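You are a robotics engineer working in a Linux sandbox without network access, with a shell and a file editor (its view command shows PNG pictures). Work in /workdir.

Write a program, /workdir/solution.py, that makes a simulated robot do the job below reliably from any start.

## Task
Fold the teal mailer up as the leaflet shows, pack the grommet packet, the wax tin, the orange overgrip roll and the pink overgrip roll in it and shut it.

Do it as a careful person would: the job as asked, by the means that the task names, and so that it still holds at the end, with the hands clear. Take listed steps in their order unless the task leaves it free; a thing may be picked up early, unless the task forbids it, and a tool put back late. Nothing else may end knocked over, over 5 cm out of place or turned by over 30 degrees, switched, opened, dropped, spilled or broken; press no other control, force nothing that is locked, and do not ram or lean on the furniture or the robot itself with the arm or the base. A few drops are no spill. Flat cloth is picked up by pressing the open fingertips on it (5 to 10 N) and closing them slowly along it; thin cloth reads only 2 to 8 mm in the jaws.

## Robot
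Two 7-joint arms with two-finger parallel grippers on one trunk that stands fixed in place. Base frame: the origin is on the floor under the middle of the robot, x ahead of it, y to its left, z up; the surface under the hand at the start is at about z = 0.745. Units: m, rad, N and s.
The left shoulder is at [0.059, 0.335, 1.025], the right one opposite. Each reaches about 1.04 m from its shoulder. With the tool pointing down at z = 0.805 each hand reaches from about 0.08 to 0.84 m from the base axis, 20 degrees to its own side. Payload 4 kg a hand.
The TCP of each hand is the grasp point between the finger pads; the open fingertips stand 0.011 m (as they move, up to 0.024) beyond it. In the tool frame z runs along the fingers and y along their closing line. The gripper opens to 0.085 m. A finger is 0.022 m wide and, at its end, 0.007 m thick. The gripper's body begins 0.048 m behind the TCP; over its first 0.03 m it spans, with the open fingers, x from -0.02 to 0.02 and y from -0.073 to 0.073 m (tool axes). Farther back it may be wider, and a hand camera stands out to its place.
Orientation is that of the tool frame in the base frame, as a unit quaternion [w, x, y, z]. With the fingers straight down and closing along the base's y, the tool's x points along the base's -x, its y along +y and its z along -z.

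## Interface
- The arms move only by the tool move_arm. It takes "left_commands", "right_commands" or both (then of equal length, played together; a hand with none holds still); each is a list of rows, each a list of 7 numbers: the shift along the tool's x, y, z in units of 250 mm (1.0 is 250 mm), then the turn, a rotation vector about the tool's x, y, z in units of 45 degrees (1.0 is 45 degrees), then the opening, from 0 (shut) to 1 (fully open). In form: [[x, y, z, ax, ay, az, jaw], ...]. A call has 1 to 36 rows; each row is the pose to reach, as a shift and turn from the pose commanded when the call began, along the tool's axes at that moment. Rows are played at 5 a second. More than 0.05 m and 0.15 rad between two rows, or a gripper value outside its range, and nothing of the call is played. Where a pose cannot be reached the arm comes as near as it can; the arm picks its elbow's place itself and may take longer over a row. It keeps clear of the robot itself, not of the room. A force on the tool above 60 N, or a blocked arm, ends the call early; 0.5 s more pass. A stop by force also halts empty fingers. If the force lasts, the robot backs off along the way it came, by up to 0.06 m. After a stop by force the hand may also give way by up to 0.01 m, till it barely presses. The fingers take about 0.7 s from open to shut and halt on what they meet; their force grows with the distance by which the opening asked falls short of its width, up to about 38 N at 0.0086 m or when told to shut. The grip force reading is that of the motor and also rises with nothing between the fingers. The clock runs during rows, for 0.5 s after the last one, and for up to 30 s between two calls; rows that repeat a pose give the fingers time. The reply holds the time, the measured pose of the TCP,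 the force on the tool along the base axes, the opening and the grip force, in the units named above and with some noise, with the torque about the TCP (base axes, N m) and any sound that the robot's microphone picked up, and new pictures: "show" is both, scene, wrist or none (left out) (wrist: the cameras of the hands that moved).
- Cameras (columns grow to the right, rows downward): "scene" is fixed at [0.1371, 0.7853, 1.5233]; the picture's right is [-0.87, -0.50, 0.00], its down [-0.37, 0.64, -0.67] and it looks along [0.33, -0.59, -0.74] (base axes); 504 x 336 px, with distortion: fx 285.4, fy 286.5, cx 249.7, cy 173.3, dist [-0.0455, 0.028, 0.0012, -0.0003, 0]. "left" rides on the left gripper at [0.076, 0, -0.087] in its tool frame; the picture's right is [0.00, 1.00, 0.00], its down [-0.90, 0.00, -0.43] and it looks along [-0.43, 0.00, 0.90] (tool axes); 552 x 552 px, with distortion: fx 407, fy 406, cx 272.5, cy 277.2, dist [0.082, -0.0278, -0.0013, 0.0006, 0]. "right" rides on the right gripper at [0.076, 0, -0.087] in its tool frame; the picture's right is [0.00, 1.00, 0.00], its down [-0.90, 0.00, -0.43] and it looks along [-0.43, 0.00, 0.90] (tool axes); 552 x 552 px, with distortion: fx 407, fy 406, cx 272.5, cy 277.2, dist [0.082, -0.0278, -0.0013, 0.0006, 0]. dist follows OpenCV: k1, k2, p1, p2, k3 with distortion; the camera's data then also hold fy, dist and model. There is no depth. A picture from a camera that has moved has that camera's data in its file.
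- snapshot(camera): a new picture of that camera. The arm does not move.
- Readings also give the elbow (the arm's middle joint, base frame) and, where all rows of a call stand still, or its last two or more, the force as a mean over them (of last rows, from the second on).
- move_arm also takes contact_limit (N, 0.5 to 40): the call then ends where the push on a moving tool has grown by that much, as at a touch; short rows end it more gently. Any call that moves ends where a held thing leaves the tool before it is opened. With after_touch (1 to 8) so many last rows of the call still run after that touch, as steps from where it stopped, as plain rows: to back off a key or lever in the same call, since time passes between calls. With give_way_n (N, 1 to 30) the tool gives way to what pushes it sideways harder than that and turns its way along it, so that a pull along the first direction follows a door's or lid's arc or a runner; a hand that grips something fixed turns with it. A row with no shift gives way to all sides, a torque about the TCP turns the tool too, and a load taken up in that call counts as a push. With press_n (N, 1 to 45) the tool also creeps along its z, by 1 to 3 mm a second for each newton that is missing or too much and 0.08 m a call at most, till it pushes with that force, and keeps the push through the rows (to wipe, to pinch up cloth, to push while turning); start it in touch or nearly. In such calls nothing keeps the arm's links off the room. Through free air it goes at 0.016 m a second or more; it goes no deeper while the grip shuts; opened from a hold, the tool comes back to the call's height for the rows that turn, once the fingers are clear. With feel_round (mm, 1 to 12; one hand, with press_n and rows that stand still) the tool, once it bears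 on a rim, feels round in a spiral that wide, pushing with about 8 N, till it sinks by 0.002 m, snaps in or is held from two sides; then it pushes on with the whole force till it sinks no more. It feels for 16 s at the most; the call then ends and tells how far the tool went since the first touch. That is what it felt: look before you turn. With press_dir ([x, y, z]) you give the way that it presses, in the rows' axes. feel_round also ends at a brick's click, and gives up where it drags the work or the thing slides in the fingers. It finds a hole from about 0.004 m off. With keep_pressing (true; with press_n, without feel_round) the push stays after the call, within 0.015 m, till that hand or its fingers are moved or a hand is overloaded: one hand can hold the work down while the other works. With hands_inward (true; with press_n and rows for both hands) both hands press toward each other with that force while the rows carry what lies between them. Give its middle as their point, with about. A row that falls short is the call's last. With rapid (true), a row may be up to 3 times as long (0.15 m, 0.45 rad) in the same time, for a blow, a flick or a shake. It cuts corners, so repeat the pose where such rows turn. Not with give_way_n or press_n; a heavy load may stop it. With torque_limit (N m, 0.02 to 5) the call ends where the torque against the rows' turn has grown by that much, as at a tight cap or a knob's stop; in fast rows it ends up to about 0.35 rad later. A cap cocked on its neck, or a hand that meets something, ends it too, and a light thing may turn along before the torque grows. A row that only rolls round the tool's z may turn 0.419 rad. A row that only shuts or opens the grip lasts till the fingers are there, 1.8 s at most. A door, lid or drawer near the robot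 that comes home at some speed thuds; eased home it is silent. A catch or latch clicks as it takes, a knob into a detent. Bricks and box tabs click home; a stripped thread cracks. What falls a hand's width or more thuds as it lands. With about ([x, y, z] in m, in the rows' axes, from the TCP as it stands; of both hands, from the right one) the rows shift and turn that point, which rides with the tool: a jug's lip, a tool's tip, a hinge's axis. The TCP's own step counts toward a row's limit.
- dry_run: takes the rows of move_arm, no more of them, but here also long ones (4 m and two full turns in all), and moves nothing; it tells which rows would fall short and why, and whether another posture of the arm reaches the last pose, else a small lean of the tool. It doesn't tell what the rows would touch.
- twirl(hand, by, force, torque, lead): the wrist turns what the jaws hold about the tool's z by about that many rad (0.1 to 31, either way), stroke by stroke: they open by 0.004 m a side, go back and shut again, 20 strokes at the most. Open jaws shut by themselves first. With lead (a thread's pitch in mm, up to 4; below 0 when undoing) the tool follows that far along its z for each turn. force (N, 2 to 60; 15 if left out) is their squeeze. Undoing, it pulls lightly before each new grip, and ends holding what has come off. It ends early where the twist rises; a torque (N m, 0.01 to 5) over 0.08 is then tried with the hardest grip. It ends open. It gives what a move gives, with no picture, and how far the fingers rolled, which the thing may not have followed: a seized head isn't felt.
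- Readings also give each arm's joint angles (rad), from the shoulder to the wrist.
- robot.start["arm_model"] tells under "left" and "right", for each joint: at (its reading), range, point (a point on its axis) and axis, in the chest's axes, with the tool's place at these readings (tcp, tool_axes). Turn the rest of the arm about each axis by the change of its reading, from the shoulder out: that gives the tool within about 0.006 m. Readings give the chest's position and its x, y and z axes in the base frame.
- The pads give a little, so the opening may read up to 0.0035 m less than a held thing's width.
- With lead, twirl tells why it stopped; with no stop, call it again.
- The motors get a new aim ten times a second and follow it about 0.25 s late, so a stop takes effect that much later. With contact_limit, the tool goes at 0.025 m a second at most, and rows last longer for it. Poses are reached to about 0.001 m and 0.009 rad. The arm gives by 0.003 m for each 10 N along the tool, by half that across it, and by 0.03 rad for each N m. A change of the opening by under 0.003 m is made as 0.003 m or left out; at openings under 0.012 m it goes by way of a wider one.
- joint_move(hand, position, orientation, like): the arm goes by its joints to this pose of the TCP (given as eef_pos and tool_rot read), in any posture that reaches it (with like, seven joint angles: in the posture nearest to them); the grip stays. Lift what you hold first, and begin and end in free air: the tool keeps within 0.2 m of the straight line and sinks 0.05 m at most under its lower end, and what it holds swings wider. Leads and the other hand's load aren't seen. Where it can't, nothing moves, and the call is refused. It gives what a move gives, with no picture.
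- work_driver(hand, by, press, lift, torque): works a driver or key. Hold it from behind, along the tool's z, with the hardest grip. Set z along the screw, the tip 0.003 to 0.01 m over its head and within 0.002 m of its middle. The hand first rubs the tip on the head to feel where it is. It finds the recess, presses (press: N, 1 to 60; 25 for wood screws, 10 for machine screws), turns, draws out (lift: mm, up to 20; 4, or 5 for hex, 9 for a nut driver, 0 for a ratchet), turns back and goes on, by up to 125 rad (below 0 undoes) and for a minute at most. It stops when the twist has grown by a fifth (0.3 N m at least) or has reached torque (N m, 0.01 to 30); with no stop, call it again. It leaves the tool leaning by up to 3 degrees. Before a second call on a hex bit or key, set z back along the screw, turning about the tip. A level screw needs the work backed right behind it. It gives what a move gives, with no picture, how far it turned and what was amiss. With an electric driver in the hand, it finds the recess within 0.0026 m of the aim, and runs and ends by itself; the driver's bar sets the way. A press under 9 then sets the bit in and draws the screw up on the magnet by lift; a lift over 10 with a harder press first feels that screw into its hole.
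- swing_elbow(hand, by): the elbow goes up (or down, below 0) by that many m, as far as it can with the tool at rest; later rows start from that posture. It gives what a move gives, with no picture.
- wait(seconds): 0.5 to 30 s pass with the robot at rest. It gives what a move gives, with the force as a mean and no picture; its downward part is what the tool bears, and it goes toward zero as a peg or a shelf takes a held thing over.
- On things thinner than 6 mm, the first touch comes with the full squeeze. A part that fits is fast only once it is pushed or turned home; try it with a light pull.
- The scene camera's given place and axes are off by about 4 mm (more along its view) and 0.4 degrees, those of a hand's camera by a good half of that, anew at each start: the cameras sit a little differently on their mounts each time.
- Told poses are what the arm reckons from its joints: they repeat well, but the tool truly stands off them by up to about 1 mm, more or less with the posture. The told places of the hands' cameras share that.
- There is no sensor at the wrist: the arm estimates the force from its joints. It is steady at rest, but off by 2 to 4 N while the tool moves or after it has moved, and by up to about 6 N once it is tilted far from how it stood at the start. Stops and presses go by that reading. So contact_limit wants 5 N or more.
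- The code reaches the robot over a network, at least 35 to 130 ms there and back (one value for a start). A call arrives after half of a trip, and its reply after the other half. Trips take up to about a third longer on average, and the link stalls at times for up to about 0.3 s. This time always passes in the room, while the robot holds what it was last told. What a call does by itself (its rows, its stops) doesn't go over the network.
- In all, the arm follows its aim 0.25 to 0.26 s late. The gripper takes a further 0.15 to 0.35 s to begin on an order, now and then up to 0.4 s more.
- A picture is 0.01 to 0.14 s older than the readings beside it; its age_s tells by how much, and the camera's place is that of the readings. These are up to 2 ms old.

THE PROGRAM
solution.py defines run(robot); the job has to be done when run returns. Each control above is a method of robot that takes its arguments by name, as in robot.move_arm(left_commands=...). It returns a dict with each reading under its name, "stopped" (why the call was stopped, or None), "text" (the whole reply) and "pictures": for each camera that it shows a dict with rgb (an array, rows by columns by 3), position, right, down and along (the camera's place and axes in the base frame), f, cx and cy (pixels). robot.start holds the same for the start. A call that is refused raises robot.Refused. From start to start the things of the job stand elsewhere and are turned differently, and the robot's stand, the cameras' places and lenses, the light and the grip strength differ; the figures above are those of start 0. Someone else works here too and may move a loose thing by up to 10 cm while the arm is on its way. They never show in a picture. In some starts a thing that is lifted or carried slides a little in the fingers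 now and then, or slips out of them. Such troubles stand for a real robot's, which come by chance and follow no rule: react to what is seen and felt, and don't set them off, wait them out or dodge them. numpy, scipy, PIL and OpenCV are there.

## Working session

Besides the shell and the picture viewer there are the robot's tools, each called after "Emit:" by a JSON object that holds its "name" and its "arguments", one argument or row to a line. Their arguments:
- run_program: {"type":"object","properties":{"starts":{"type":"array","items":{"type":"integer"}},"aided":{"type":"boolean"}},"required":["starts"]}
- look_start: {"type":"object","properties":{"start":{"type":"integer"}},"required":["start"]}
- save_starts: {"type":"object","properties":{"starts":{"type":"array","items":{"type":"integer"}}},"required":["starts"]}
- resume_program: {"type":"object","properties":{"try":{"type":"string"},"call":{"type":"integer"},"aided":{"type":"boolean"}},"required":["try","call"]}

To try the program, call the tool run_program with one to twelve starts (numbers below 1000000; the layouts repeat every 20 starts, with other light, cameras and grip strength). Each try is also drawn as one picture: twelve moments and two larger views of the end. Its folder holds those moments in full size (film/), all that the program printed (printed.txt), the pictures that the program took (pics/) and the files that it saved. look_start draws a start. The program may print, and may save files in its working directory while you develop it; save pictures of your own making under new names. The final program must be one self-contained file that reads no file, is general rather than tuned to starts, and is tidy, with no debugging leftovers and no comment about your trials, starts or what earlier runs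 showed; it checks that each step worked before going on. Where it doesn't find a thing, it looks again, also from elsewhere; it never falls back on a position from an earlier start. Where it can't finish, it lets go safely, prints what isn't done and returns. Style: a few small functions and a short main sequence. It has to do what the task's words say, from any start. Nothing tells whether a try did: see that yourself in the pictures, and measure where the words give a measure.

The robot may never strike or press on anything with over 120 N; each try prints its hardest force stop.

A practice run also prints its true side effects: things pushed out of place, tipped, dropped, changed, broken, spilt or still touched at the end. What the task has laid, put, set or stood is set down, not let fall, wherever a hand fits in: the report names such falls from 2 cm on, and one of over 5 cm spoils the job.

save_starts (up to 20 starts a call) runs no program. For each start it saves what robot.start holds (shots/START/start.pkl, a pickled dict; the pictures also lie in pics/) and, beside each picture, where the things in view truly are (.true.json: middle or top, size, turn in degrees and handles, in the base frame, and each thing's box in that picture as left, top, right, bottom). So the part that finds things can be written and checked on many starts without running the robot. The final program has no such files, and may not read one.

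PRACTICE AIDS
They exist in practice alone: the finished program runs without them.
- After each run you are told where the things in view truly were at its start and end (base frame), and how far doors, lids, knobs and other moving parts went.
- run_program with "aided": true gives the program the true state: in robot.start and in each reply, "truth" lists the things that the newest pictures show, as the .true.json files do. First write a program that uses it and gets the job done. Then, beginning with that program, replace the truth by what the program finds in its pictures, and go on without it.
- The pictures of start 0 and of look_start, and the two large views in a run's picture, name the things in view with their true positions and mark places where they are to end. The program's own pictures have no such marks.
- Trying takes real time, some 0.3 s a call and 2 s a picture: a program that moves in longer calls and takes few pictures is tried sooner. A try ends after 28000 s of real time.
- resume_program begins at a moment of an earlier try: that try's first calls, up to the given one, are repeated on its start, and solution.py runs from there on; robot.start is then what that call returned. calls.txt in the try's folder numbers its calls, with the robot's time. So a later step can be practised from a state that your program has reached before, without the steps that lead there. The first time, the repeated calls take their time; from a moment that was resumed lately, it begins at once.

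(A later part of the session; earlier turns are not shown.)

Emit:
{"name": "run_program", "arguments": {
  "starts": [0,7,10,17],
  "aided": true
}}

```text
start 0: the program ran to its end; ended at 521 s after 277 calls; force stops 2, the hardest at 60 N; side effects: none; picture: runs/047_start0/film.png
truly, at the start (base frame, m): teal mailer middle [0.356, 0.292, 0.746], turned -71.0 degrees; grommet packet middle [0.403, -0.127, 0.765], turned -50.0 degrees; teal mailer inside top [0.36, 0.293, 0.748], turned -71.0 degrees; wax tin middle [0.453, -0.195, 0.764], turned -54.0 degrees; orange overgrip roll middle [0.322, -0.187, 0.767], turned -54.0 degrees; pink overgrip roll middle [0.372, -0.254, 0.767], turned -34.0 degrees; order board middle [0.389, -0.19, 0.749], turned -54.0 degrees; teal mailer right outer wall middle [0.4, 0.164, 0.746], turned to 0.0 degrees (shut 90.0, open 0.0); teal mailer right wall top middle [0.411, 0.131, 0.746], turned to 0.0 degrees (shut 90.0, open 0.0); teal mailer right back ear middle [0.49, 0.2, 0.746], turned to 0.0 degrees (shut 90.0, open 0.0); teal mailer right inner wall middle [0.422, 0.098, 0.746], turned to 0.0 degrees (shut 90.0, open 0.0); teal mailer right front ear middle [0.307, 0.137, 0.746], turned to -0.0 degrees (shut 90.0, open 0.0); teal mailer back wall middle [0.449, 0.323, 0.746], turned to -0.0 degrees (shut 90.0, open 0.0); teal mailer right lid wing middle [0.579, 0.246, 0.746], turned to 0.0 degrees (shut 90.0, open 0.0); teal mailer front wall middle [0.264, 0.26, 0.746], turned to 0.0 degrees (shut 90.0, open 0.0); teal mailer lid middle [0.54, 0.355, 0.746], turned to 0.0 degrees (shut 90.0, open 0.0)
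truly, at the end (base frame, m): teal mailer middle [0.469, 0.317, 0.746], turned -82.0 degrees; grommet packet middle [0.403, -0.127, 0.765], turned -50.0 degrees; teal mailer inside top [0.473, 0.318, 0.748], turned -82.0 degrees; wax tin middle [0.453, -0.195, 0.764], turned -54.0 degrees; orange overgrip roll middle [0.322, -0.187, 0.767], turned -54.0 degrees; pink overgrip roll middle [0.372, -0.254, 0.767], turned -34.0 degrees; teal mailer left inner wall middle [0.446, 0.485, 0.822], turned to 18.2 degrees (shut 90.0, open 0.0); teal mailer right front ear middle [0.426, 0.193, 0.785], turned to 55.2 degrees (shut 90.0, open 0.0); teal mailer left front ear middle [0.397, 0.42, 0.786], turned to 67.4 degrees (shut 90.0, open 0.0); teal mailer left wall top middle [0.448, 0.468, 0.792], turned to -0.6 degrees (shut 90.0, open 0.0); teal mailer left lid wing middle [0.593, 0.451, 0.852], turned to 5.2 degrees (shut 90.0, open 0.0); teal mailer right lid wing middle [0.627, 0.222, 0.851], turned to -1.3 degrees (shut 90.0, open 0.0); teal mailer right back ear middle [0.546, 0.213, 0.787], turned to 62.5 degrees (shut 90.0, open 0.0); teal mailer left outer wall middle [0.451, 0.442, 0.768], turned to 43.4 degrees (shut 90.0, open 0.0); teal mailer left back ear middle [0.515, 0.437, 0.787], turned to 66.0 degrees (shut 90.0, open 0.0); teal mailer tuck flap middle [0.664, 0.344, 0.925], turned to 0.1 degrees (shut 90.0, open 0.0)
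truly, parts that move: teal mailer right outer wall turns from 90 (shut) to 0 (open) degrees: 0 at the start, 0 to 0.9 on the way, 0.1 at the end; teal mailer right wall top turns from 90 (shut) to 0 (open) degrees: 0 at the start, 0 to 0 on the way, 0 at the end; teal mailer right back ear turns from 90 (shut) to 0 (open) degrees: 0 at the start, -1.2 to 66.9 on the way, 62.5 at the end; teal mailer right inner wall turns from 90 (shut) to 0 (open) degrees: 0 at the start, 0 to 0 on the way, -0 at the end; teal mailer right front ear turns from 90 (shut) to 0 (open) degrees: -0 at the start, -0.9 to 65 on the way, 55.2 at the end; teal mailer back wall turns from 90 (shut) to 0 (open) degrees: -0 at the start, -0.1 to 95.5 on the way, 54.3 at the end; teal mailer right lid wing turns from 90 (shut) to 0 (open) degrees: 0 at the start, -2 to 0.3 on the way, -1.3 at the end; teal mailer front wall turns from 90 (shut) to 0 (open) degrees: 0 at the start, 0 to 84.7 on the way, 61.2 at the end
Setback in 'stand_side': stopped in row 5 (right hand): the force on the tool passed its limit at 60 N (the readings are from after the stop); the commanded pose is now the measured one.
Setback in 'stand_side': stopped in row 11 (right hand): the force on the tool passed its limit at 60 N (the readings are from after the stop); the commanded pose is now the measured one.
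Not done: side walls, packing, shutting (the step 'stand_side' does not work).

start 7: the program ran to its end; ended at 575 s after 302 calls; force stops 0; side effects: none; picture: runs/047_start7/film.png
truly, at the start (base frame, m): teal mailer middle [0.459, 0.258, 0.746], turned -84.0 degrees; grommet packet middle [0.373, -0.117, 0.765], turned 87.0 degrees; teal mailer inside top [0.463, 0.258, 0.748], turned -84.0 degrees; wax tin middle [0.384, -0.034, 0.764], turned 83.0 degrees; orange overgrip roll middle [0.472, -0.13, 0.767], turned 83.0 degrees; pink overgrip roll middle [0.483, -0.046, 0.767], turned 103.0 degrees; teal mailer left outer wall middle [0.446, 0.392, 0.746], turned to 0.0 degrees (shut 90.0, open 0.0); teal mailer left back ear middle [0.543, 0.396, 0.746], turned to 0.0 degrees (shut 90.0, open 0.0); teal mailer left wall top middle [0.443, 0.427, 0.746], turned to 0.0 degrees (shut 90.0, open 0.0); teal mailer back wall middle [0.557, 0.267, 0.746], turned to -0.0 degrees (shut 90.0, open 0.0); teal mailer left inner wall middle [0.439, 0.461, 0.746], turned to 0.0 degrees (shut 90.0, open 0.0); teal mailer left front ear middle [0.35, 0.377, 0.746], turned to -0.0 degrees (shut 90.0, open 0.0); teal mailer left lid wing middle [0.643, 0.392, 0.746], turned to 0.0 degrees (shut 90.0, open 0.0); teal mailer front wall middle [0.362, 0.248, 0.746], turned to 0.0 degrees (shut 90.0, open 0.0); teal mailer lid middle [0.653, 0.277, 0.746], turned to 0.0 degrees (shut 90.0, open 0.0); order board middle [0.426, -0.082, 0.749], turned 83.0 degrees
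truly, at the end (base frame, m): teal mailer middle [0.451, 0.315, 0.746], turned -79.0 degrees; grommet packet middle [0.373, -0.117, 0.765], turned 87.0 degrees; teal mailer inside top [0.455, 0.316, 0.748], turned -79.0 degrees; wax tin middle [0.384, -0.034, 0.764], turned 83.0 degrees; orange overgrip roll middle [0.472, -0.13, 0.767], turned 83.0 degrees; pink overgrip roll middle [0.483, -0.046, 0.767], turned 103.0 degrees; teal mailer left inner wall middle [0.422, 0.473, 0.827], turned to 26.2 degrees (shut 90.0, open 0.0); teal mailer right front ear middle [0.417, 0.191, 0.785], turned to 57.1 degrees (shut 90.0, open 0.0); teal mailer left wall top middle [0.424, 0.462, 0.795], turned to 0.9 degrees (shut 90.0, open 0.0); teal mailer left front ear middle [0.378, 0.415, 0.786], turned to 67.5 degrees (shut 90.0, open 0.0); teal mailer left lid wing middle [0.567, 0.454, 0.854], turned to 6.5 degrees (shut 90.0, open 0.0); teal mailer right lid wing middle [0.612, 0.227, 0.852], turned to -1.4 degrees (shut 90.0, open 0.0); teal mailer left outer wall middle [0.428, 0.438, 0.769], turned to 46.3 degrees (shut 90.0, open 0.0); teal mailer right back ear middle [0.535, 0.212, 0.785], turned to 55.9 degrees (shut 90.0, open 0.0); teal mailer left back ear middle [0.491, 0.437, 0.787], turned to 65.1 degrees (shut 90.0, open 0.0); teal mailer tuck flap middle [0.642, 0.351, 0.927], turned to 0.1 degrees (shut 90.0, open 0.0)
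truly, parts that move: teal mailer left outer wall turns from 90 (shut) to 0 (open) degrees: 0 at the start, -0.1 to 98.1 on the way, 46.3 at the end; teal mailer left back ear turns from 90 (shut) to 0 (open) degrees: 0 at the start, -1.3 to 103.6 on the way, 65.1 at the end; teal mailer left wall top turns from 90 (shut) to 0 (open) degrees: 0 at the start, -0.6 to 14.2 on the way, 0.9 at the end; teal mailer back wall turns from 90 (shut) to 0 (open) degrees: -0 at the start, -0.1 to 95.3 on the way, 54.9 at the end; teal mailer left inner wall turns from 90 (shut) to 0 (open) degrees: 0 at the start, 0 to 38.8 on the way, 26.2 at the end; teal mailer left front ear turns from 90 (shut) to 0 (open) degrees: -0 at the start, -0.9 to 107 on the way, 67.5 at the end; teal mailer left lid wing turns from 90 (shut) to 0 (open) degrees: 0 at the start, 0 to 79.6 on the way, 6.5 at the end; teal mailer front wall turns from 90 (shut) to 0 (open) degrees: 0 at the start, 0 to 92 on the way, 65.2 at the end
Setback in 'roll_side': the fingers missed the side wall.
Setback in 'roll_side': the fingers missed the ears.
Setback in 'roll_side': the fingers missed the ears.
Setback in 'roll_side': the fingers missed the ears.
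Not done: side walls, packing, shutting (the step 'roll_side' does not work).

start 10: the program ran to its end; ended at 817 s after 402 calls; force stops 1, the hardest at 60 N; side effects: none; picture: runs/047_start10/film.png
truly, at the start (base frame, m): teal mailer middle [0.416, 0.162, 0.746], turned -86.0 degrees; grommet packet middle [0.487, -0.274, 0.765], turned -113.0 degrees; teal mailer inside top [0.42, 0.162, 0.748], turned -86.0 degrees; wax tin middle [0.449, -0.349, 0.764], turned -117.0 degrees; orange overgrip roll middle [0.397, -0.229, 0.767], turned -117.0 degrees; pink overgrip roll middle [0.36, -0.304, 0.767], turned -97.0 degrees; teal mailer right back ear middle [0.52, 0.038, 0.746], turned to 0.0 degrees (shut 90.0, open 0.0); teal mailer back wall middle [0.514, 0.168, 0.746], turned to -0.0 degrees (shut 90.0, open 0.0); teal mailer right lid wing middle [0.619, 0.058, 0.746], turned to 0.0 degrees (shut 90.0, open 0.0); order board middle [0.425, -0.29, 0.749], turned -117.0 degrees; teal mailer lid middle [0.61, 0.174, 0.746], turned to 0.0 degrees (shut 90.0, open 0.0); teal mailer right outer wall middle [0.424, 0.027, 0.746], turned to 0.0 degrees (shut 90.0, open 0.0); teal mailer right wall top middle [0.426, -0.008, 0.746], turned to 0.0 degrees (shut 90.0, open 0.0); red scrap tray middle [0.541, -0.525, 0.759], turned -90.0 degrees; teal mailer right inner wall middle [0.428, -0.042, 0.746], turned to 0.0 degrees (shut 90.0, open 0.0); teal mailer tuck flap middle [0.702, 0.179, 0.746], turned to -0.0 degrees (shut 90.0, open 0.0)
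truly, at the end (base frame, m): teal mailer middle [0.452, 0.312, 0.746], turned -79.0 degrees; grommet packet middle [0.487, -0.274, 0.765], turned -113.0 degrees; teal mailer inside top [0.455, 0.313, 0.748], turned -79.0 degrees; wax tin middle [0.449, -0.349, 0.764], turned -117.0 degrees; orange overgrip roll middle [0.397, -0.229, 0.767], turned -117.0 degrees; pink overgrip roll middle [0.36, -0.304, 0.767], turned -97.0 degrees; teal mailer left inner wall middle [0.421, 0.471, 0.827], turned to 20.2 degrees (shut 90.0, open 0.0); teal mailer right front ear middle [0.416, 0.188, 0.785], turned to 60.2 degrees (shut 90.0, open 0.0); teal mailer left wall top middle [0.424, 0.458, 0.796], turned to 0.8 degrees (shut 90.0, open 0.0); teal mailer left front ear middle [0.375, 0.411, 0.786], turned to 66.8 degrees (shut 90.0, open 0.0); teal mailer left lid wing middle [0.563, 0.451, 0.856], turned to 5.1 degrees (shut 90.0, open 0.0); teal mailer right lid wing middle [0.609, 0.224, 0.854], turned to -1.5 degrees (shut 90.0, open 0.0); teal mailer right back ear middle [0.532, 0.213, 0.787], turned to 65.7 degrees (shut 90.0, open 0.0); teal mailer left outer wall middle [0.428, 0.434, 0.77], turned to 47.4 degrees (shut 90.0, open 0.0); teal mailer left back ear middle [0.49, 0.434, 0.787], turned to 65.1 degrees (shut 90.0, open 0.0); teal mailer tuck flap middle [0.636, 0.347, 0.931], turned to 0.1 degrees (shut 90.0, open 0.0)
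truly, parts that move: teal mailer right back ear turns from 90 (shut) to 0 (open) degrees: 0 at the start, -1.3 to 67.7 on the way, 65.7 at the end; teal mailer back wall turns from 90 (shut) to 0 (open) degrees: -0 at the start, -0.1 to 94.9 on the way, 56.9 at the end; teal mailer right lid wing turns from 90 (shut) to 0 (open) degrees: 0 at the start, -2 to 0.4 on the way, -1.5 at the end; teal mailer lid turns from 90 (shut) to 0 (open) degrees: 0 at the start, -0.6 to 7 on the way, -0.4 at the end; teal mailer right outer wall turns from 90 (shut) to 0 (open) degrees: 0 at the start, 0 to 0.7 on the way, 0.1 at the end; teal mailer right wall top turns from 90 (shut) to 0 (open) degrees: 0 at the start, -0.1 to 0.1 on the way, 0.1 at the end; teal mailer right inner wall turns from 90 (shut) to 0 (open) degrees: 0 at the start, 0 to 0 on the way, 0 at the end; teal mailer tuck flap turns from 90 (shut) to 0 (open) degrees: -0 at the start, -0 to 0.2 on the way, 0.1 at the end
Setback in 'fold_front': stopped in row 6 (left hand): the force on the tool passed its limit at 60 N (the readings are from after the stop); the commanded pose is now the measured one.
Setback in 'roll_side': the fingers missed the side wall.
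Setback in 'roll_side': the fingers missed the side wall.
Setback in 'roll_side': the fingers missed the side wall.
Setback in 'roll_side': the fingers missed the side wall.
Not done: side walls, packing, shutting (the step 'roll_side' does not work).

start 17: the program ran to its end; ended at 496 s after 287 calls; force stops 0; side effects: none; picture: runs/047_start17/film.png
truly, at the start (base frame, m): teal mailer middle [0.366, 0.119, 0.746], turned -108.0 degrees; grommet packet middle [0.534, -0.302, 0.765], turned -154.0 degrees; teal mailer inside top [0.37, 0.118, 0.748], turned -108.0 degrees; wax tin middle [0.456, -0.333, 0.764], turned -158.0 degrees; orange overgrip roll middle [0.497, -0.209, 0.767], turned -158.0 degrees; pink overgrip roll middle [0.419, -0.24, 0.767], turned -138.0 degrees; teal mailer back wall middle [0.459, 0.088, 0.746], turned to -0.0 degrees (shut 90.0, open 0.0); teal mailer lid middle [0.551, 0.059, 0.746], turned to 0.0 degrees (shut 90.0, open 0.0); teal mailer left back ear middle [0.498, 0.212, 0.746], turned to 0.0 degrees (shut 90.0, open 0.0); teal mailer right back ear middle [0.418, -0.035, 0.746], turned to 0.0 degrees (shut 90.0, open 0.0); order board middle [0.477, -0.273, 0.749], turned -158.0 degrees; teal mailer left lid wing middle [0.588, 0.168, 0.746], turned to 0.0 degrees (shut 90.0, open 0.0); teal mailer right lid wing middle [0.517, -0.052, 0.746], turned to 0.0 degrees (shut 90.0, open 0.0); teal mailer left outer wall middle [0.408, 0.247, 0.746], turned to 0.0 degrees (shut 90.0, open 0.0); teal mailer right outer wall middle [0.324, -0.01, 0.746], turned to 0.0 degrees (shut 90.0, open 0.0); teal mailer front wall middle [0.273, 0.149, 0.746], turned to 0.0 degrees (shut 90.0, open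 0.0)
truly, at the end (base frame, m): teal mailer middle [0.451, 0.316, 0.746], turned -79.0 degrees; grommet packet middle [0.534, -0.302, 0.765], turned -154.0 degrees; teal mailer inside top [0.455, 0.317, 0.748], turned -79.0 degrees; wax tin middle [0.456, -0.333, 0.764], turned -158.0 degrees; orange overgrip roll middle [0.497, -0.209, 0.767], turned -158.0 degrees; pink overgrip roll middle [0.419, -0.24, 0.767], turned -138.0 degrees; teal mailer left inner wall middle [0.422, 0.469, 0.832], turned to 15.9 degrees (shut 90.0, open 0.0); teal mailer left wall top middle [0.424, 0.456, 0.8], turned to 0.7 degrees (shut 90.0, open 0.0); teal mailer right front ear middle [0.411, 0.191, 0.786], turned to 57.4 degrees (shut 90.0, open 0.0); teal mailer left front ear middle [0.372, 0.413, 0.787], turned to 70.4 degrees (shut 90.0, open 0.0); teal mailer left lid wing middle [0.574, 0.457, 0.848], turned to 5.9 degrees (shut 90.0, open 0.0); teal mailer left outer wall middle [0.428, 0.436, 0.772], turned to 53.6 degrees (shut 90.0, open 0.0); teal mailer right lid wing middle [0.619, 0.23, 0.846], turned to -0.8 degrees (shut 90.0, open 0.0); teal mailer right back ear middle [0.538, 0.214, 0.786], turned to 56.2 degrees (shut 90.0, open 0.0); teal mailer left back ear middle [0.493, 0.438, 0.787], turned to 66.2 degrees (shut 90.0, open 0.0); teal mailer front wall middle [0.369, 0.301, 0.773], turned to 57.0 degrees (shut 90.0, open 0.0)
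truly, parts that move: teal mailer back wall turns from 90 (shut) to 0 (open) degrees: -0 at the start, -0.1 to 93.4 on the way, 50.6 at the end; teal mailer lid turns from 90 (shut) to 0 (open) degrees: 0 at the start, -0.7 to 7.4 on the way, -0.7 at the end; teal mailer left back ear turns from 90 (shut) to 0 (open) degrees: 0 at the start, -1.3 to 122 on the way, 66.2 at the end; teal mailer right back ear turns from 90 (shut) to 0 (open) degrees: 0 at the start, -1.3 to 65.9 on the way, 56.2 at the end; teal mailer left lid wing turns from 90 (shut) to 0 (open) degrees: 0 at the start, 0 to 79.6 on the way, 5.9 at the end; teal mailer right lid wing turns from 90 (shut) to 0 (open) degrees: 0 at the start, -0.8 to 0.6 on the way, -0.8 at the end; teal mailer left outer wall turns from 90 (shut) to 0 (open) degrees: 0 at the start, 0 to 106.2 on the way, 53.6 at the end; teal mailer right outer wall turns from 90 (shut) to 0 (open) degrees: 0 at the start, 0 to 0.6 on the way, 0.4 at the end
Setback in 'roll_side': the fingers missed the side wall.
Setback in 'roll_side': the fingers missed the ears.
Setback in 'roll_side': the fingers missed the ears.
Setback in 'roll_side': the fingers missed the ears.
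Setback in 'roll_side': the fingers missed the ears.
Not done: side walls, packing, shutting (the step 'roll_side' does not work).
```

```bash
cd /workdir; W=175 ./lg 047 '^==|variant' | grep -v -E "t=[0-9]{2} |t=1[0-9]{2} "
```

```text
--- 047_start0
variant {'far': 92}
==look #138 t=236 cpu=0.5 TRUE x=454 y=316 yaw=-80 B=57 F=65 lbe=66 lfe=67 lW=6 rbe=65 rfe=65 | ERR x+0.1 y-0.1 yaw+0.3
==look #165 t=290 cpu=0.5 TRUE x=455 y=317 yaw=-80 B=57 F=65 lbe=66 lfe=67 lW=6 lO=43 lI=17 rbe=65 rfe=65 | ERR x+0.5 y-0.7 yaw+0.5
==look #182 t=316 cpu=0.5 TRUE x=455 y=318 yaw=-80 B=57 F=65 lbe=66 lfe=67 lW=5 lO=42 lI=17 rbe=65 rfe=65 | ERR x+0.5 y-0.9 yaw+0.3
==look #199 t=348 cpu=0.5 TRUE x=455 y=318 yaw=-80 B=57 F=65 lbe=66 lfe=67 lW=5 lO=46 lI=17 rbe=65 rfe=65 | ERR x+0.8 y-0.9 yaw+0.4 F-2.8
==look #229 t=431 cpu=2.0 TRUE x=467 y=322 yaw=-83 B=61 F=67 L=-1 lbe=66 lfe=67 lW=5 lO=12 lI=17 rbe=62 rfe=55 rW=-1 | ERR x+0.1 y-1.8 yaw+0.5 F+33.1 lO+6.2 lI-15.2 rbe+3.2 rf
==look #247 t=462 cpu=2.1 TRUE x=468 y=317 yaw=-82 B=61 F=67 L=-1 lbe=66 lfe=67 lW=5 lO=12 lI=18 rbe=62 rfe=55 rW=-1 | ERR x+0.3 y-1.1 yaw-0.2 lT+4.5 lI-3.0 rbe+2.8 rfe+10.9 r
==look #277 t=520 cpu=0.4 TRUE x=469 y=317 yaw=-82 B=59 F=67 L=-1 lbe=66 lfe=67 lW=5 lO=43 lI=18 rbe=62 rfe=55 rW=-1 | ERR x+0.4 y-0.7 yaw+0.0 B-4.8 F-4.7 rfe+10.9 rW+2.7
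--- 047_start10
variant {'far': 103}
==look #121 t=210 cpu=0.5 TRUE x=456 y=313 yaw=-79 B=58 F=68 lbe=-1 lfe=-1 lW=5 rbe=-1 rfe=-1 | ERR x+0.5 y+2.0 yaw+0.3
==look #141 t=250 cpu=0.5 TRUE x=457 y=313 yaw=-79 B=57 F=64 lbe=-1 lfe=-1 lW=5 rbe=66 rfe=66 | ERR x-0.2 y+2.1 yaw+0.2
==look #162 t=295 cpu=0.5 TRUE x=458 y=314 yaw=-79 B=56 F=64 lbe=65 lfe=67 lW=5 rbe=66 rfe=66 | ERR x-0.1 y+1.9 yaw+0.3
==look #190 t=353 cpu=0.5 TRUE x=459 y=315 yaw=-79 B=57 F=59 lbe=65 lfe=67 lW=5 lO=48 lI=21 rbe=66 rfe=66 | ERR x-0.1 y+2.0 yaw+0.5 B-2.7
==look #220 t=439 cpu=2.1 TRUE x=463 y=310 yaw=-78 B=60 F=68 lbe=65 lfe=67 lW=5 lO=12 lI=18 rbe=65 rfe=64 rW=-1 | ERR x-0.5 y+2.3 yaw-0.1 lT+5.7
==look #250 t=500 cpu=0.3 TRUE x=464 y=311 yaw=-78 B=60 F=59 lbe=65 lfe=67 lW=5 lO=48 lI=22 rbe=65 rfe=64 rW=-1 | ERR x-0.6 y+1.9 yaw+0.0 B-6.4
==look #275 t=571 cpu=1.9 TRUE x=487 y=239 yaw=-71 B=57 F=62 lbe=65 lfe=67 lW=5 lO=48 lT=1 lI=20 rbe=66 rfe=62 rW=-2 | ERR x-0.0 y+1.5 yaw-0.3 lT+4.7 lI-4.6 rfe+3.8
==look #288 t=590 cpu=0.4 TRUE x=452 y=311 yaw=-79 B=57 F=62 lbe=65 lfe=67 lW=5 lO=48 lT=1 lI=20 rbe=66 rfe=62 rW=-2 | ERR x-0.5 y+1.6 yaw+0.1 lT+4.6 lI-4.7 rfe+3.8
==look #313 t=664 cpu=2.1 TRUE x=474 y=237 yaw=-73 B=58 F=62 lbe=65 lfe=67 lW=5 lO=48 lI=20 rbe=66 rfe=61 rW=-2 | ERR x+0.0 y+2.2 yaw+0.5 rfe+4.9
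==look #326 t=683 cpu=0.5 TRUE x=449 y=313 yaw=-80 B=57 F=62 lbe=65 lfe=67 lW=5 lO=48 lI=20 rbe=66 rfe=61 rW=-2 | ERR x-0.4 y+1.9 yaw+0.0 rfe+4.8
==look #351 t=733 cpu=3.3 TRUE x=470 y=241 yaw=-74 B=57 F=62 lbe=65 lfe=67 lW=5 lO=48 lT=1 lI=20 rbe=66 rfe=60 rW=-2 | ERR x+0.0 y+1.7 yaw+0.6 rfe+5.6
==look #364 t=754 cpu=0.4 TRUE x=451 y=312 yaw=-80 B=57 F=62 lbe=65 lfe=67 lW=5 lO=48 lT=1 lI=20 rbe=66 rfe=60 rW=-2 | ERR x-0.4 y+1.7 yaw+0.6 rfe+5.6
==look #389 t=797 cpu=2.7 TRUE x=472 y=240 yaw=-73 B=58 F=62 lbe=65 lfe=67 lW=5 lO=48 lT=1 lI=20 rbe=66 rfe=60 rW=-2 | ERR x-0.3 y+1.4 yaw-0.2 rfe+5.6
==look #402 t=816 cpu=0.5 TRUE x=452 y=312 yaw=-79 B=57 F=62 lbe=65 lfe=67 lW=5 lO=47 lT=1 lI=20 rbe=66 rfe=60 rW=-2 | ERR x-0.8 y+1.5 yaw-0.1 rfe+5.6
--- 047_start17
variant {'far': 108}
==look #137 t=237 cpu=0.5 TRUE x=452 y=315 yaw=-80 B=57 F=64 lbe=66 lfe=67 lW=6 rbe=65 rfe=65 | ERR x+0.3 y+0.1 yaw+0.2
==look #164 t=292 cpu=0.5 TRUE x=453 y=316 yaw=-80 B=56 F=57 lbe=66 lfe=69 lW=6 lO=50 lI=16 rbe=65 rfe=65 | ERR x+0.8 y-0.5 yaw+0.3 B-5.3
==look #189 t=336 cpu=2.4 TRUE x=479 y=245 yaw=-72 B=57 F=63 L=-1 lbe=66 lfe=69 lW=6 lO=51 lT=1 lI=16 rbe=58 rfe=57 rW=-1 | ERR x+0.2 y-0.7 yaw+0.2 lT+4.9 rbe+7.7 rfe+8.6
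==look #202 t=354 cpu=0.5 TRUE x=450 y=315 yaw=-80 B=56 F=63 L=-1 lbe=66 lfe=68 lW=6 lO=50 lT=1 lI=16 rbe=58 rfe=57 rW=-1 | ERR x+0.6 y-0.3 yaw+0.4 lT+4.7 rbe+7.5 rfe+8.6
==look #219 t=382 cpu=0.5 TRUE x=450 y=316 yaw=-79 B=56 F=63 L=-1 lbe=66 lfe=68 lW=6 lO=42 lT=1 lI=16 rbe=56 rfe=57 rW=-1 | ERR x+0.2 y-0.9 yaw-0.3 B+4.7 lT+3.7 lI-3.1 rbe+9.2
==look #236 t=414 cpu=0.5 TRUE x=451 y=316 yaw=-79 B=56 F=57 L=-1 lbe=66 lfe=70 lW=6 lO=54 lT=1 lI=16 rbe=56 rfe=57 rW=-1 | ERR x+0.4 y-0.5 yaw-0.3 B-5.4 lfe-3.9 lT+5.5 rbe+9.
==look #253 t=442 cpu=0.5 TRUE x=451 y=316 yaw=-79 B=56 F=57 L=-1 lbe=66 lfe=70 lW=6 lO=54 lT=1 lI=16 rbe=56 rfe=57 rW=-1 | ERR x+0.5 y-0.0 yaw-0.4 B-5.4 lfe-3.8 lT+5.3 rbe+8.
==look #270 t=469 cpu=0.5 TRUE x=451 y=316 yaw=-79 B=56 F=57 L=-1 lbe=66 lfe=70 lW=6 lO=54 lT=1 lI=16 rbe=56 rfe=57 rW=-1 | ERR x+0.6 y-0.2 yaw-0.3 B-5.5 lfe-3.6 lT+5.2 lI-2.8
==look #287 t=496 cpu=0.5 TRUE x=451 y=316 yaw=-79 B=56 F=57 L=-1 lbe=66 lfe=70 lW=6 lO=54 lT=1 lI=16 rbe=56 rfe=57 rW=-1 | ERR x+0.3 y-0.3 yaw-0.3 B-5.6 lfe-3.5 lT+5.2 lI-2.8
--- 047_start7
variant {'far': 98}
==look #118 t=213 cpu=0.5 TRUE x=453 y=315 yaw=-79 B=60 F=64 lbe=-1 lfe=-1 lW=6 rbe=64 rfe=65 | ERR x-0.8 y-1.0 yaw+0.2 B-2.6
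==look #139 t=256 cpu=0.5 TRUE x=454 y=316 yaw=-79 B=57 F=64 lbe=65 lfe=68 lW=6 rbe=64 rfe=65 | ERR x-0.6 y-0.8 yaw+0.3
==look #166 t=312 cpu=0.5 TRUE x=455 y=317 yaw=-79 B=57 F=61 lbe=65 lfe=68 lW=6 lO=46 lI=17 rbe=64 rfe=65 | ERR x-0.6 y-1.0 yaw+0.5 B-2.9
==look #196 t=393 cpu=2.2 TRUE x=459 y=321 yaw=-81 B=91 F=68 L=-1 lbe=65 lfe=68 lO=12 lT=1 lI=17 rbe=61 rfe=58 rW=-2 rO=1 | ERR x-1.5 y-1.7 yaw+0.6 B-30.9 F+21.7 lW+7.5 lO+6.4
==look #213 t=428 cpu=2.1 TRUE x=460 y=321 yaw=-81 B=91 F=62 L=-1 lbe=65 lfe=68 lO=46 lI=26 rbe=61 rfe=58 rW=-1 | ERR x-0.9 y-1.0 yaw+0.4 B-37.4 lW+7.1 lT+3.3 lI-3.1 rbe+5.0 r
==look #238 t=472 cpu=2.3 TRUE x=483 y=246 yaw=-73 B=56 F=62 L=-1 lbe=65 lfe=68 lO=47 lT=1 lI=26 rbe=57 rfe=58 rW=-1 | ERR x-0.4 y-1.0 yaw+0.5 lW+6.7 rbe+7.8 rfe+8.5
==look #251 t=491 cpu=0.5 TRUE x=451 y=315 yaw=-79 B=56 F=62 L=-1 lbe=65 lfe=68 lW=6 lO=46 lT=1 lI=26 rbe=57 rfe=58 rW=-1 | ERR x-0.5 y-0.7 yaw-0.3 rbe+7.6 rfe+8.5
==look #268 t=519 cpu=0.3 TRUE x=451 y=315 yaw=-79 B=56 F=64 L=-1 lbe=65 lfe=68 lW=6 lO=46 lT=1 lI=26 rbe=56 rfe=57 rW=-1 | ERR x-0.6 y-0.6 yaw-0.3 rbe+8.9 rfe+8.9
==look #285 t=547 cpu=0.4 TRUE x=451 y=315 yaw=-79 B=56 F=65 L=-1 lbe=65 lfe=68 lW=6 lO=46 lT=1 lI=26 rbe=56 rfe=57 rW=-1 | ERR x-0.7 y-0.8 yaw-0.2 rbe+8.7 rfe+8.9
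==look #302 t=575 cpu=0.4 TRUE x=451 y=315 yaw=-79 B=56 F=65 L=-1 lbe=65 lfe=68 lW=6 lO=46 lT=1 lI=26 rbe=56 rfe=57 rW=-1 | ERR x-0.6 y-0.7 yaw-0.2 rbe+8.6 rfe+8.9
```

```bash
cd /workdir && W=250 N=400 ./lg 047_start7 '.' | awk '/#16[0-9]/{f=1} f' | head -34
```

```text
#160 release:602 R[33 -5 18] d[0.3 -0.4 -0.2] g0 F[-1 0 0]
#161 release:603 R[57 -5 102] d[0.5 -0.3 -0] g0 F[0 1 0]
#162 look:562 L[-114 -53 304] d[-1 0 -0.6] g0 F[1 0 0] R[122 -56 299] d[0.3 0 -0.2] g0 F[0 3 1]
==look #166 t=312 cpu=0.5 TRUE x=455 y=317 yaw=-79 B=57 F=61 lbe=65 lfe=68 lW=6 lO=46 lI=17 rbe=64 rfe=65 | ERR x-0.6 y-1.0 yaw+0.5 B-2.9
 joints [-1.77, 0.81, -1.927, 1.833, 0.414, 1.278, 2.224] [-0.0129, 0.622, 1.3192] [0.288, 0.639, -1.016, 1.311, 0.476, 0.986, 2.058] [0.299, -0.268, 1.366]
#167 raise_side:852 L[-223 1 65] d[0.1 0.8 -0.4] g20 F[-1 -1 1] q[-1.555, 1.84, -1.78, 1.328, 0.791, 1.698, 3.06] R[120 5 99] d[0.4 0.5 -0.2] g85 F[1 2 2] TRUE x=455 y=317 yaw=-79 B=57 F=61 lbe=65 lfe=68 lW=6 lO=46 lI=17 rbe=64 rfe=65
#171 hold_by_ears:834 R[120 5 78] d[0.2 0.2 -1.5] g85 F[1 1 0] TRUE x=455 y=317 yaw=-79 B=57 F=61 lbe=65 lfe=68 lW=6 lO=46 lI=17 rbe=64 rfe=65
#172 hold_by_ears:835 R[119 3 44] d[-1 2.7 12] g24 F[3 -2 15] TRUE x=455 y=317 yaw=-79 tilt=1 B=92 F=61 lbe=65 lfe=68 lW=6 lO=1 lI=17 rbe=64 rfe=66 rW=-2 rO=1
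#173 raise_side:855 L[-183 -1 43] d[0.3 -0.7 -0.1] g20 F[0 -1 2] q[-1.559, 1.885, -1.74, 1.445, 0.827, 1.593, 3.014] Rhold F[3 -2 14] TRUE x=456 y=317 yaw=-79 tilt=1 B=92 F=61 lbe=66 lfe=66 lW=6 lI=17 rbe=65 rfe=66 rW=-2
#174 raise_side:856 L[-112 0 66] d[-2 0.2 1.4] g46 F[-5 0 4] Rhold F[2 -2 14] TRUE x=456 y=317 yaw=-79 B=92 F=61 lbe=68 lfe=68 lW=6 lI=17 rbe=65 rfe=66 rW=-2
#175 roll_side:865 L[-97 0 32] d[-1.4 0.3 10.1] g47 F[-1 -6 24] Rhold F[1 -1 13] TRUE x=455 y=317 yaw=-78 B=92 F=61 lbe=82 lfe=82 lW=6 lT=1 lI=17 rbe=66 rfe=67 rW=-2
#176 roll_side:868 L[-87 0 59] d[-1.1 0.1 0.1] g62 F[-3 1 1] Rhold F[3 -2 15] TRUE x=455 y=317 yaw=-78 tilt=1 B=92 F=61 lbe=82 lfe=83 lW=6 lO=1 lT=1 lI=17 rbe=65 rfe=66 rW=-2
#177 roll_side:871 L[-90 0 34] d[-0.3 -0.2 0.5] g29 F[-1 0 2] Rhold F[1 1 14] TRUE x=455 y=316 yaw=-78 B=92 F=61 lbe=87 lfe=87 lW=6 lO=12 lT=1 lI=17 rbe=66 rfe=67 rW=-2
#178 roll_side:874 L[-100 0 35] d[0.2 -0.1 -0.6] g3 F[1 0 0] Rhold F[2 1 15] TRUE x=455 y=316 yaw=-78 tilt=1 B=92 F=61 lbe=90 lfe=90 lW=6 lO=12 lT=1 lI=17 rbe=66 rfe=67 rW=-2 rO=1
#179 roll_side:875 L[-98 0 89] d[-0.6 -0.1 1.3] g40 F[1 1 0] Rhold F[2 1 15] TRUE x=455 y=316 yaw=-78 tilt=1 B=92 F=61 L=-3 lbe=87 lfe=87 lW=6 lO=12 lT=1 lI=17 rbe=66 rfe=67 rW=-2 rO=1
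#180 roll_side:877 L[-97 0 74] d[-0 -0 0.5] g0 F[1 -1 0] Rhold F[2 1 15] TRUE x=455 y=316 yaw=-78 tilt=1 B=92 F=61 L=-3 lbe=87 lfe=87 lW=6 lO=12 lT=1 lI=17 rbe=66 rfe=67 rW=-2 rO=1
#181 roll_side:878 L[-97 0 52] d[-0.2 0.4 0.4] g0 F[1 -1 0] Rhold F[2 1 15] TRUE x=455 y=316 yaw=-78 tilt=1 B=92 F=61 L=-3 lbe=87 lfe=87 lW=6 lO=12 lT=1 lI=17 rbe=66 rfe=67 rW=-2 rO=1
#182 roll_side:879 L[-97 0 87] d[0.4 -0.4 0.7] g0 F[0 -1 -1] Rhold F[2 1 14] TRUE x=455 y=316 yaw=-78 tilt=1 B=92 F=61 L=-3 lbe=87 lfe=87 lW=6 lO=12 lT=1 lI=17 rbe=66 rfe=67 rW=-2 rO=1
#183 roll_side:877 L[-97 -36 74] d[0.5 -0.6 -0] g0 F[2 0 0] Rhold F[1 1 15] TRUE x=455 y=316 yaw=-78 tilt=1 B=92 F=92 L=-3 lbe=87 lfe=87 lW=6 lO=12 lT=1 lI=17 rbe=66 rfe=67 rW=-2
#184 roll_side:878 L[-96 -35 58] d[0.6 0.3 5.7] g0 F[3 -2 12] Rhold F[0 2 14] TRUE x=455 y=316 yaw=-78 B=92 F=92 L=-3 lbe=87 lfe=87 lW=6 lO=12 lT=1 lI=17 rbe=66 rfe=67 rW=-2
#185 roll_side:879 L[-97 -35 87] d[-0.1 -0.4 0.6] g0 F[1 0 -1] Rhold F[2 1 14] TRUE x=455 y=316 yaw=-78 B=92 F=92 L=-3 lbe=87 lfe=87 lW=6 lO=12 lT=1 lI=17 rbe=66 rfe=67 rW=-2
#186 roll_side:877 L[-97 30 75] d[0.3 0 0.8] g0 F[0 -1 1] Rhold F[0 1 15] TRUE x=456 y=317 yaw=-79 B=92 F=92 L=-11 lbe=87 lfe=87 lO=12 lT=1 lI=17 rbe=66 rfe=67 rW=-1
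#187 roll_side:878 L[-95 30 53] d[1.6 0.1 1.3] g0 F[4 -2 2] Rhold F[0 2 15] TRUE x=458 y=319 yaw=-80 B=92 F=92 L=-11 lbe=87 lfe=87 lO=12 lT=1 lI=17 rbe=64 rfe=65 rW=-1
#188 roll_side:879 L[-97 29 86] d[0.2 -0.7 0.4] g0 F[1 0 0] Rhold F[2 1 11] TRUE x=459 y=321 yaw=-81 tilt=4 B=92 F=92 L=-11 lbe=81 lfe=81 lO=12 lT=1 lI=17 rbe=64 rfe=64 rW=-1 rO=4
#189 roll_side:882 L[-157 -20 151] d[-0.2 -0.1 0.8] g0 F[1 0 0] Rhold F[2 1 11] TRUE x=459 y=321 yaw=-81 tilt=4 B=91 F=90 L=-11 lbe=81 lfe=81 lO=12 lT=1 lI=17 rbe=64 rfe=64 rW=-2 rO=4
#190 release:602 R[119 0 61] d[-0.2 -0.3 0.3] g22 F[0 2 0]
#191 release:603 R[123 0 151] d[-0.4 -0.4 0.3] g22 F[1 -1 0]
#192 look:562 L[-112 -53 305] d[0.7 -0.2 0.4] g0 F[0 0 0] R[122 -56 299] d[0.3 0.2 -0.1] g0 F[1 0 -1]
==look #196 t=393 cpu=2.2 TRUE x=459 y=321 yaw=-81 B=91 F=68 L=-1 lbe=65 lfe=68 lO=12 lT=1 lI=17 rbe=61 rfe=58 rW=-2 rO=1 | ERR x-1.5 y-1.7 yaw+0.6 B-30.9 F+21.7 lW+7.5 lO+6.4 lI-14.5 rbe+5.2 rfe+8.0
 joints [-1.635, 1.011, -2.101, 1.838, 0.632, 1.414, 1.939] [0.0221, 0.6819, 1.2529] [0.295, 0.639, -1.004, 1.302, 0.469, 0.991, 2.066] [0.2981, -0.2659, 1.366]
#197 stand_side:801 L[-260 0 150] d[-0.1 -0.2 -0.3] g0 F[2 -1 1] R[65 -5 140] d[-0.7 0.2 0.2] g0 F[0 0 1]
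#198 stand_side:802 R[33 -5 43] d[-0.1 -0.1 -0] g0 F[-1 1 0]
#199 hold:587 R[33 -4 10] d[0.1 0.6 -0.3] g0 F[1 2 0]
#200 hold:591 R[33 -5 7] d[-1.5 0.1 8.2] g0 F[2 -1 8]
```

```bash
cd /workdir && W=250 N=400 ./lg 047_start17 '.' | grep -E "^#(16[5-9]|17[0-4]|20[3-9]|21[01]) " | sed 's/q\[[^]]*\]//g'; W=250 N=400 ./lg 047_start10 '.' | grep -E "^#(25[5-9]|260) " | sed 's/q\[[^]]*\]//g'; W=200 N=400 ./lg 047_start10 '.' | grep -B4 "stopped" ; W=200 N=400 ./lg 047_start0 '.' | grep -B4 "stopped"
```

```text
#165 raise_side:852 L[-223 0 65] d[0.7 -0.1 -0.1] g19 F[1 -1 1]  R[119 4 96] d[-0.1 0.6 -4.1] g85 F[-1 0 -1] TRUE x=453 y=316 yaw=-80 B=56 F=57 lbe=66 lfe=69 lW=6 lO=50 lI=16 rbe=65 rfe=65
#169 hold_by_ears:834 R[119 4 75] d[-0.4 0.5 -4.8] g85 F[1 1 -1] TRUE x=453 y=316 yaw=-80 B=56 F=57 lbe=66 lfe=69 lW=6 lO=50 lI=16 rbe=65 rfe=65
#170 hold_by_ears:835 R[118 4 44] d[-1 3.9 11.9] g24 F[2 0 13] TRUE x=455 y=318 yaw=-78 tilt=1 B=92 F=57 lbe=66 lfe=69 lW=6 lO=41 lI=16 rbe=62 rfe=62 rW=-1
#171 raise_side:855 L[-184 0 44] d[-0.5 0.1 0.7] g19 F[0 -1 1]  Rhold F[1 1 -1] TRUE x=454 y=318 yaw=-79 B=92 F=57 lbe=76 lfe=68 lW=6 lO=41 lI=16 rbe=58 rfe=58 rW=-1
#172 raise_side:856 L[-110 1 65] d[-0.1 0.7 0.2] g44 F[0 -1 1] Rhold F[1 0 -2] TRUE x=474 y=259 yaw=-74 B=57 F=63 lbe=68 lfe=71 lW=6 lO=56 lT=1 lI=16 rbe=58 rfe=57 rW=-1
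#173 roll_side:865 L[-96 1 23] d[-1.1 0.8 1.7] g48 F[-1 0 5] Rhold F[1 0 -2] TRUE x=478 y=247 yaw=-72 B=57 F=63 lbe=66 lfe=69 lW=6 lO=51 lT=1 lI=16 rbe=58 rfe=57 rW=-1
#174 back_off:631 L[-93 1 28] d[3.2 -0.2 5.2] g60 F[7 -2 11] Rhold F[1 0 -2]
#203 raise_side:852 L[-224 0 66] d[-0.4 0 0.4] g19 F[0 -2 0]  R[119 5 98] d[-0.1 0.4 -0.3] g83 F[1 0 0] TRUE x=450 y=315 yaw=-80 B=56 F=63 L=-1 lbe=66 lfe=68 lW=6 lO=50 lT=1 lI=16 rbe=58 rfe=57 rW=-
#207 hold_by_ears:834 R[120 3 79] d[0.1 -0.8 0.3] g83 F[2 1 -2] TRUE x=450 y=315 yaw=-80 B=56 F=63 L=-1 lbe=66 lfe=68 lW=6 lO=50 lT=1 lI=16 rbe=58 rfe=57 rW=-1
#208 hold_by_ears:835 R[120 0 31] d[0.1 -0 -0.4] g22 F[0 1 1] TRUE x=450 y=316 yaw=-79 B=56 F=63 L=-1 lbe=66 lfe=68 lW=6 lO=42 lT=1 lI=16 rbe=56 rfe=57 rW=-1
#209 back_off:631 L[-223 1 66] d[-0.2 0.7 0.3] g33 F[0 -3 0]  Rhold F[0 1 1]
#210 back_off:631 L[-285 0 99] d[0.3 -0 0.4] g33 F[1 -2 0]  Rhold F[0 1 1]
#211 back_off:631 L[-303 0 169] d[-0.1 0.4 0.5] g33 F[1 -1 0]  Rhold F[0 1 1]
#255 hold_by_ears:834 R[119 4 78] d[-0 -0 -1.7] g85 F[0 -2 1] TRUE x=464 y=311 yaw=-78 B=60 F=59 lbe=65 lfe=67 lW=5 lO=48 lI=22 rbe=65 rfe=64 rW=-1
#256 hold_by_ears:835 R[118 3 42] d[-1.2 3 10.5] g23 F[1 -2 13] TRUE x=464 y=312 yaw=-78 B=92 F=59 lbe=65 lfe=67 lW=5 lO=35 lI=21 rbe=66 rfe=62 rW=-2
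#257 raise_side:855 L[-183 0 44] d[0.6 -0.4 0.6] g20 F[0 1 4]  Rhold F[1 -1 7] TRUE x=464 y=312 yaw=-78 B=92 F=59 lbe=65 lfe=67 lW=5 lO=35 lI=21 rbe=66 rfe=62 rW=-2
#258 raise_side:856 L[-110 0 65] d[-0.1 0.1 0.4] g47 F[0 0 2] Rhold F[0 0 0] TRUE x=480 y=260 yaw=-74 B=58 F=63 lbe=65 lfe=72 lW=5 lO=57 lT=1 lI=20 rbe=66 rfe=62 rW=-2
#259 roll_side:865 L[-96 0 23] d[-1.2 0.1 1.9] g47 F[1 0 8] Rhold F[0 0 0] TRUE x=486 y=244 yaw=-72 B=57 F=62 lbe=65 lfe=67 lW=5 lO=48 lT=1 lI=20 rbe=66 rfe=62 rW=-2
#260 back_off:631 L[-93 0 28] d[3.7 -0.2 4.9] g60 F[5 0 14] Rhold F[0 0 0]
#83 lift_flap:647 Lhold F[-1 -7 54] R[30 -144 5] d[0.1 0.9 -0.2] g0 F[0 -1 0]
#84 lift_flap:648 Lhold F[-1 -7 54] R[30 -144 0] d[-0.2 0.5 3] g0 F[2 -2 6]
#85 lift_flap:650 Lhold F[-1 -7 54] R[30 -143 0] d[-0.2 0.9 0.3] g0 F[1 -1 4]
#86 lift_flap:653 Lhold F[-1 -7 53] R[30 -141 0] d[0.3 -12.7 0.5] g0 F[6 -17 8]
#87 lift_flap:661 R[30 -138 4] d[-0.1 -28.6 -40.5] g0 F[1 -1 0] stopped in row 6 (left hand): the force on the tool passed its limit at 60 N (the readings are from after the stop); the commanded pose 
#167 stand_side:802 R[33 -5 44] d[-0.3 -0.1 0.4] g0 F[1 -1 0]
#168 hold:587 R[33 -5 10] d[0.2 -0.1 0.1] g0 F[1 0 -2]
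#169 hold:591 R[33 -5 8] d[-1.4 0 8.3] g0 F[1 -2 8]
#170 hold:591 R[33 -5 7] d[-2.9 0 21.4] g0 F[7 -8 25]
#171 hold:591 R[32 -3 8] d[-5 2 33.6] g0 F[1 -2 0] stopped in row 5 (right hand): the force on the tool passed its limit at 60 N (the readings are from after the stop); the commanded pose is now the m
--
#232 hold:587 R[34 -5 10] d[0.7 -0.4 0.2] g0 F[-2 -1 -1]
#233 hold:591 R[33 -5 8] d[-0.7 0.2 8.4] g0 F[2 -3 10]
#234 hold:591 R[33 -4 7] d[-2.6 0.5 21.6] g0 F[8 -9 26]
#235 hold:591 R[33 -4 7] d[-3.9 0.7 32.9] g0 F[12 -13 40]
#236 stand_side:804 L[-222 1 40] d[-13.3 1.4 7] g0 F[0 -1 3] stopped in row 11 (right hand): the force on the tool passed its limit at 60 N (the readings are from after the stop); the commanded pose i
```

```bash
cd /workdir && W=250 N=400 ./lg 047_start0 '.' | grep -E "^#(20[0-9]) " | sed 's/q\[[^]]*\]//g'; grep -n "def press_ears" -A22 lib.py; grep -n "def raise_wall\|def sync" -A16 lib.py | head -60
```

```text
#200 raise_side:852 L[-223 0 66] d[-0.1 -0.4 0.3] g21 F[2 0 -1]  R[120 5 99] d[0.2 0.2 -0] g85 F[0 -1 -1] TRUE x=455 y=318 yaw=-80 B=57 F=65 lbe=66 lfe=67 lW=5 lO=46 lI=17 rbe=65 rfe=65
#204 hold_by_ears:834 R[120 4 78] d[0 -0.2 -0.9] g85 F[0 0 1] TRUE x=455 y=318 yaw=-80 B=57 F=65 lbe=66 lfe=67 lW=5 lO=46 lI=17 rbe=65 rfe=65
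#205 hold_by_ears:835 R[118 3 42] d[-1.8 2.5 10.4] g24 F[1 -1 12] TRUE x=455 y=318 yaw=-80 tilt=1 B=92 F=65 lbe=66 lfe=67 lW=5 lI=17 rbe=65 rfe=63 rW=-2
#206 raise_side:855 L[-183 0 43] d[0.2 0.2 -0.1] g21 F[1 0 0]  Rhold F[0 -1 6] TRUE x=455 y=318 yaw=-80 tilt=1 B=92 F=65 lbe=76 lfe=67 lW=5 lO=1 lI=17 rbe=65 rfe=63 rW=-2 rO=1
#207 raise_side:856 L[-110 0 65] d[0.1 -0 0.2] g44 F[2 -1 1] Rhold F[0 -1 6] TRUE x=455 y=318 yaw=-80 tilt=1 B=92 F=65 lbe=76 lfe=68 lW=5 lO=1 lI=17 rbe=65 rfe=63 rW=-2 rO=1
#208 roll_side:865 L[-96 0 26] d[-0.7 0.5 4.4] g47 F[-1 -1 9] Rhold F[1 -1 5] TRUE x=456 y=315 yaw=-79 B=92 F=65 lbe=83 lfe=67 lW=5 lI=17 rbe=66 rfe=63 rW=-2
#209 roll_side:868 L[-87 0 59] d[-0.8 0.4 0.3] g63 F[0 1 0] Rhold F[1 -1 4] TRUE x=456 y=315 yaw=-79 B=92 F=65 lbe=83 lfe=67 lW=5 lO=1 lI=17 rbe=67 rfe=63 rW=-2
26:    def sync(s,h): s.cmd[h]=(np.array(s.last[h+'_eef_pos']),quat(s.last[h+'_tool_rot']))
27-    def truth(s):
28-        t=s.last.get('truth')
29-        if not t: return
30-        if isinstance(t,dict): t=t['things']
31-        out=[]
32-        for x in t:
33-            s.T[x['name']]=x
34-            if 'now' in x:
35-                n=x['name'].replace('teal mailer ','')
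36-                side=n[0] if n.startswith(('left','right')) else ''
37-                if abs(x['now'])>0.5: out.append(side+SH[n.replace('left ','').replace('right ','')]+'=%.1f'%x['now'])
38-        m=s.T.get('teal mailer')
39-        s.say('   TRUE',m and (m['centre'],m['yaw'],m['tilt']),' '.join(sorted(set(out))))
40-    def frame_truth(s):
41-        m=s.T['teal mailer']; s.o=np.array([*m['centre'][:2],TABLE]); s.R=Rot.from_euler('z',m['yaw'],degrees=True)
42-    def world(s,tip,R,jaw):
--
258:def raise_wall(r,s,B=None,F=None):
259-    h=HAND[s]; g=HAND[-s]; d=14; pp=lambda *a,**k:press_pose(-s,*a,B=B,F=F,**k)
260-    p=rp(s,43,3,16,d,28,20,gap=12); W={h:[(p[0]+np.array([s*65,0,35]),p[1],p[2]),p]}
261-    if B: q=pp(0,dz=10); W[g]=[(q[0]+[0,0,45],q[1],q[2]),q]
262-    r.move(**W,free=True,step=30,turn=8)
263-    K=np.array([(0,43,3,16,28,20,-1),(.25,62,4,19,29,28,-1.5),(.6,80,5,21,30,36,-2.5),(1,89,8,24,32,46,-4)])
264-    T=[K[0]]+seq(K,5); W={h:[rp(s,*t[1:4],d,*t[4:6]) for t in T]}
265-    if B: W[g]=[pp(t[0],dz=t[6],lead=.06) for t in T]
266-    r.move(**W,step=6,turn=3,show='scene')
267-    if B: r.pd[g]=pp(1)[0]; r.move(**{g:[pp(1,dz=-18)]},step=3,show='scene')
268-def roll_side(r,s):
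269-    h=HAND[s]; d=14
270-    K=[(89,8,24,0),(91,20,35,1),(91,50,42,4),(91,80,42,8),(91,100,22,16)]
271-    r.move(**{h:[rp(s,*t[:3],d,32,46,down=t[3]) for t in seq(K)]},step=4,turn=3,show='scene')
272-    r.move(**{h:[rp(s,90,90,30,d,32,46),rp(s,88,60,22,d,32,46,gap=3),rp(s,87,60,20,38,gap=4)]},step=6,turn=3,show='scene')
273-    d=38; P=[(87,60,20),(89,70,35),(90,80,55),(90,78,78),(90,72,98),(90,76,104)]
274-    for a,b in zip(P,P[1:]):
```

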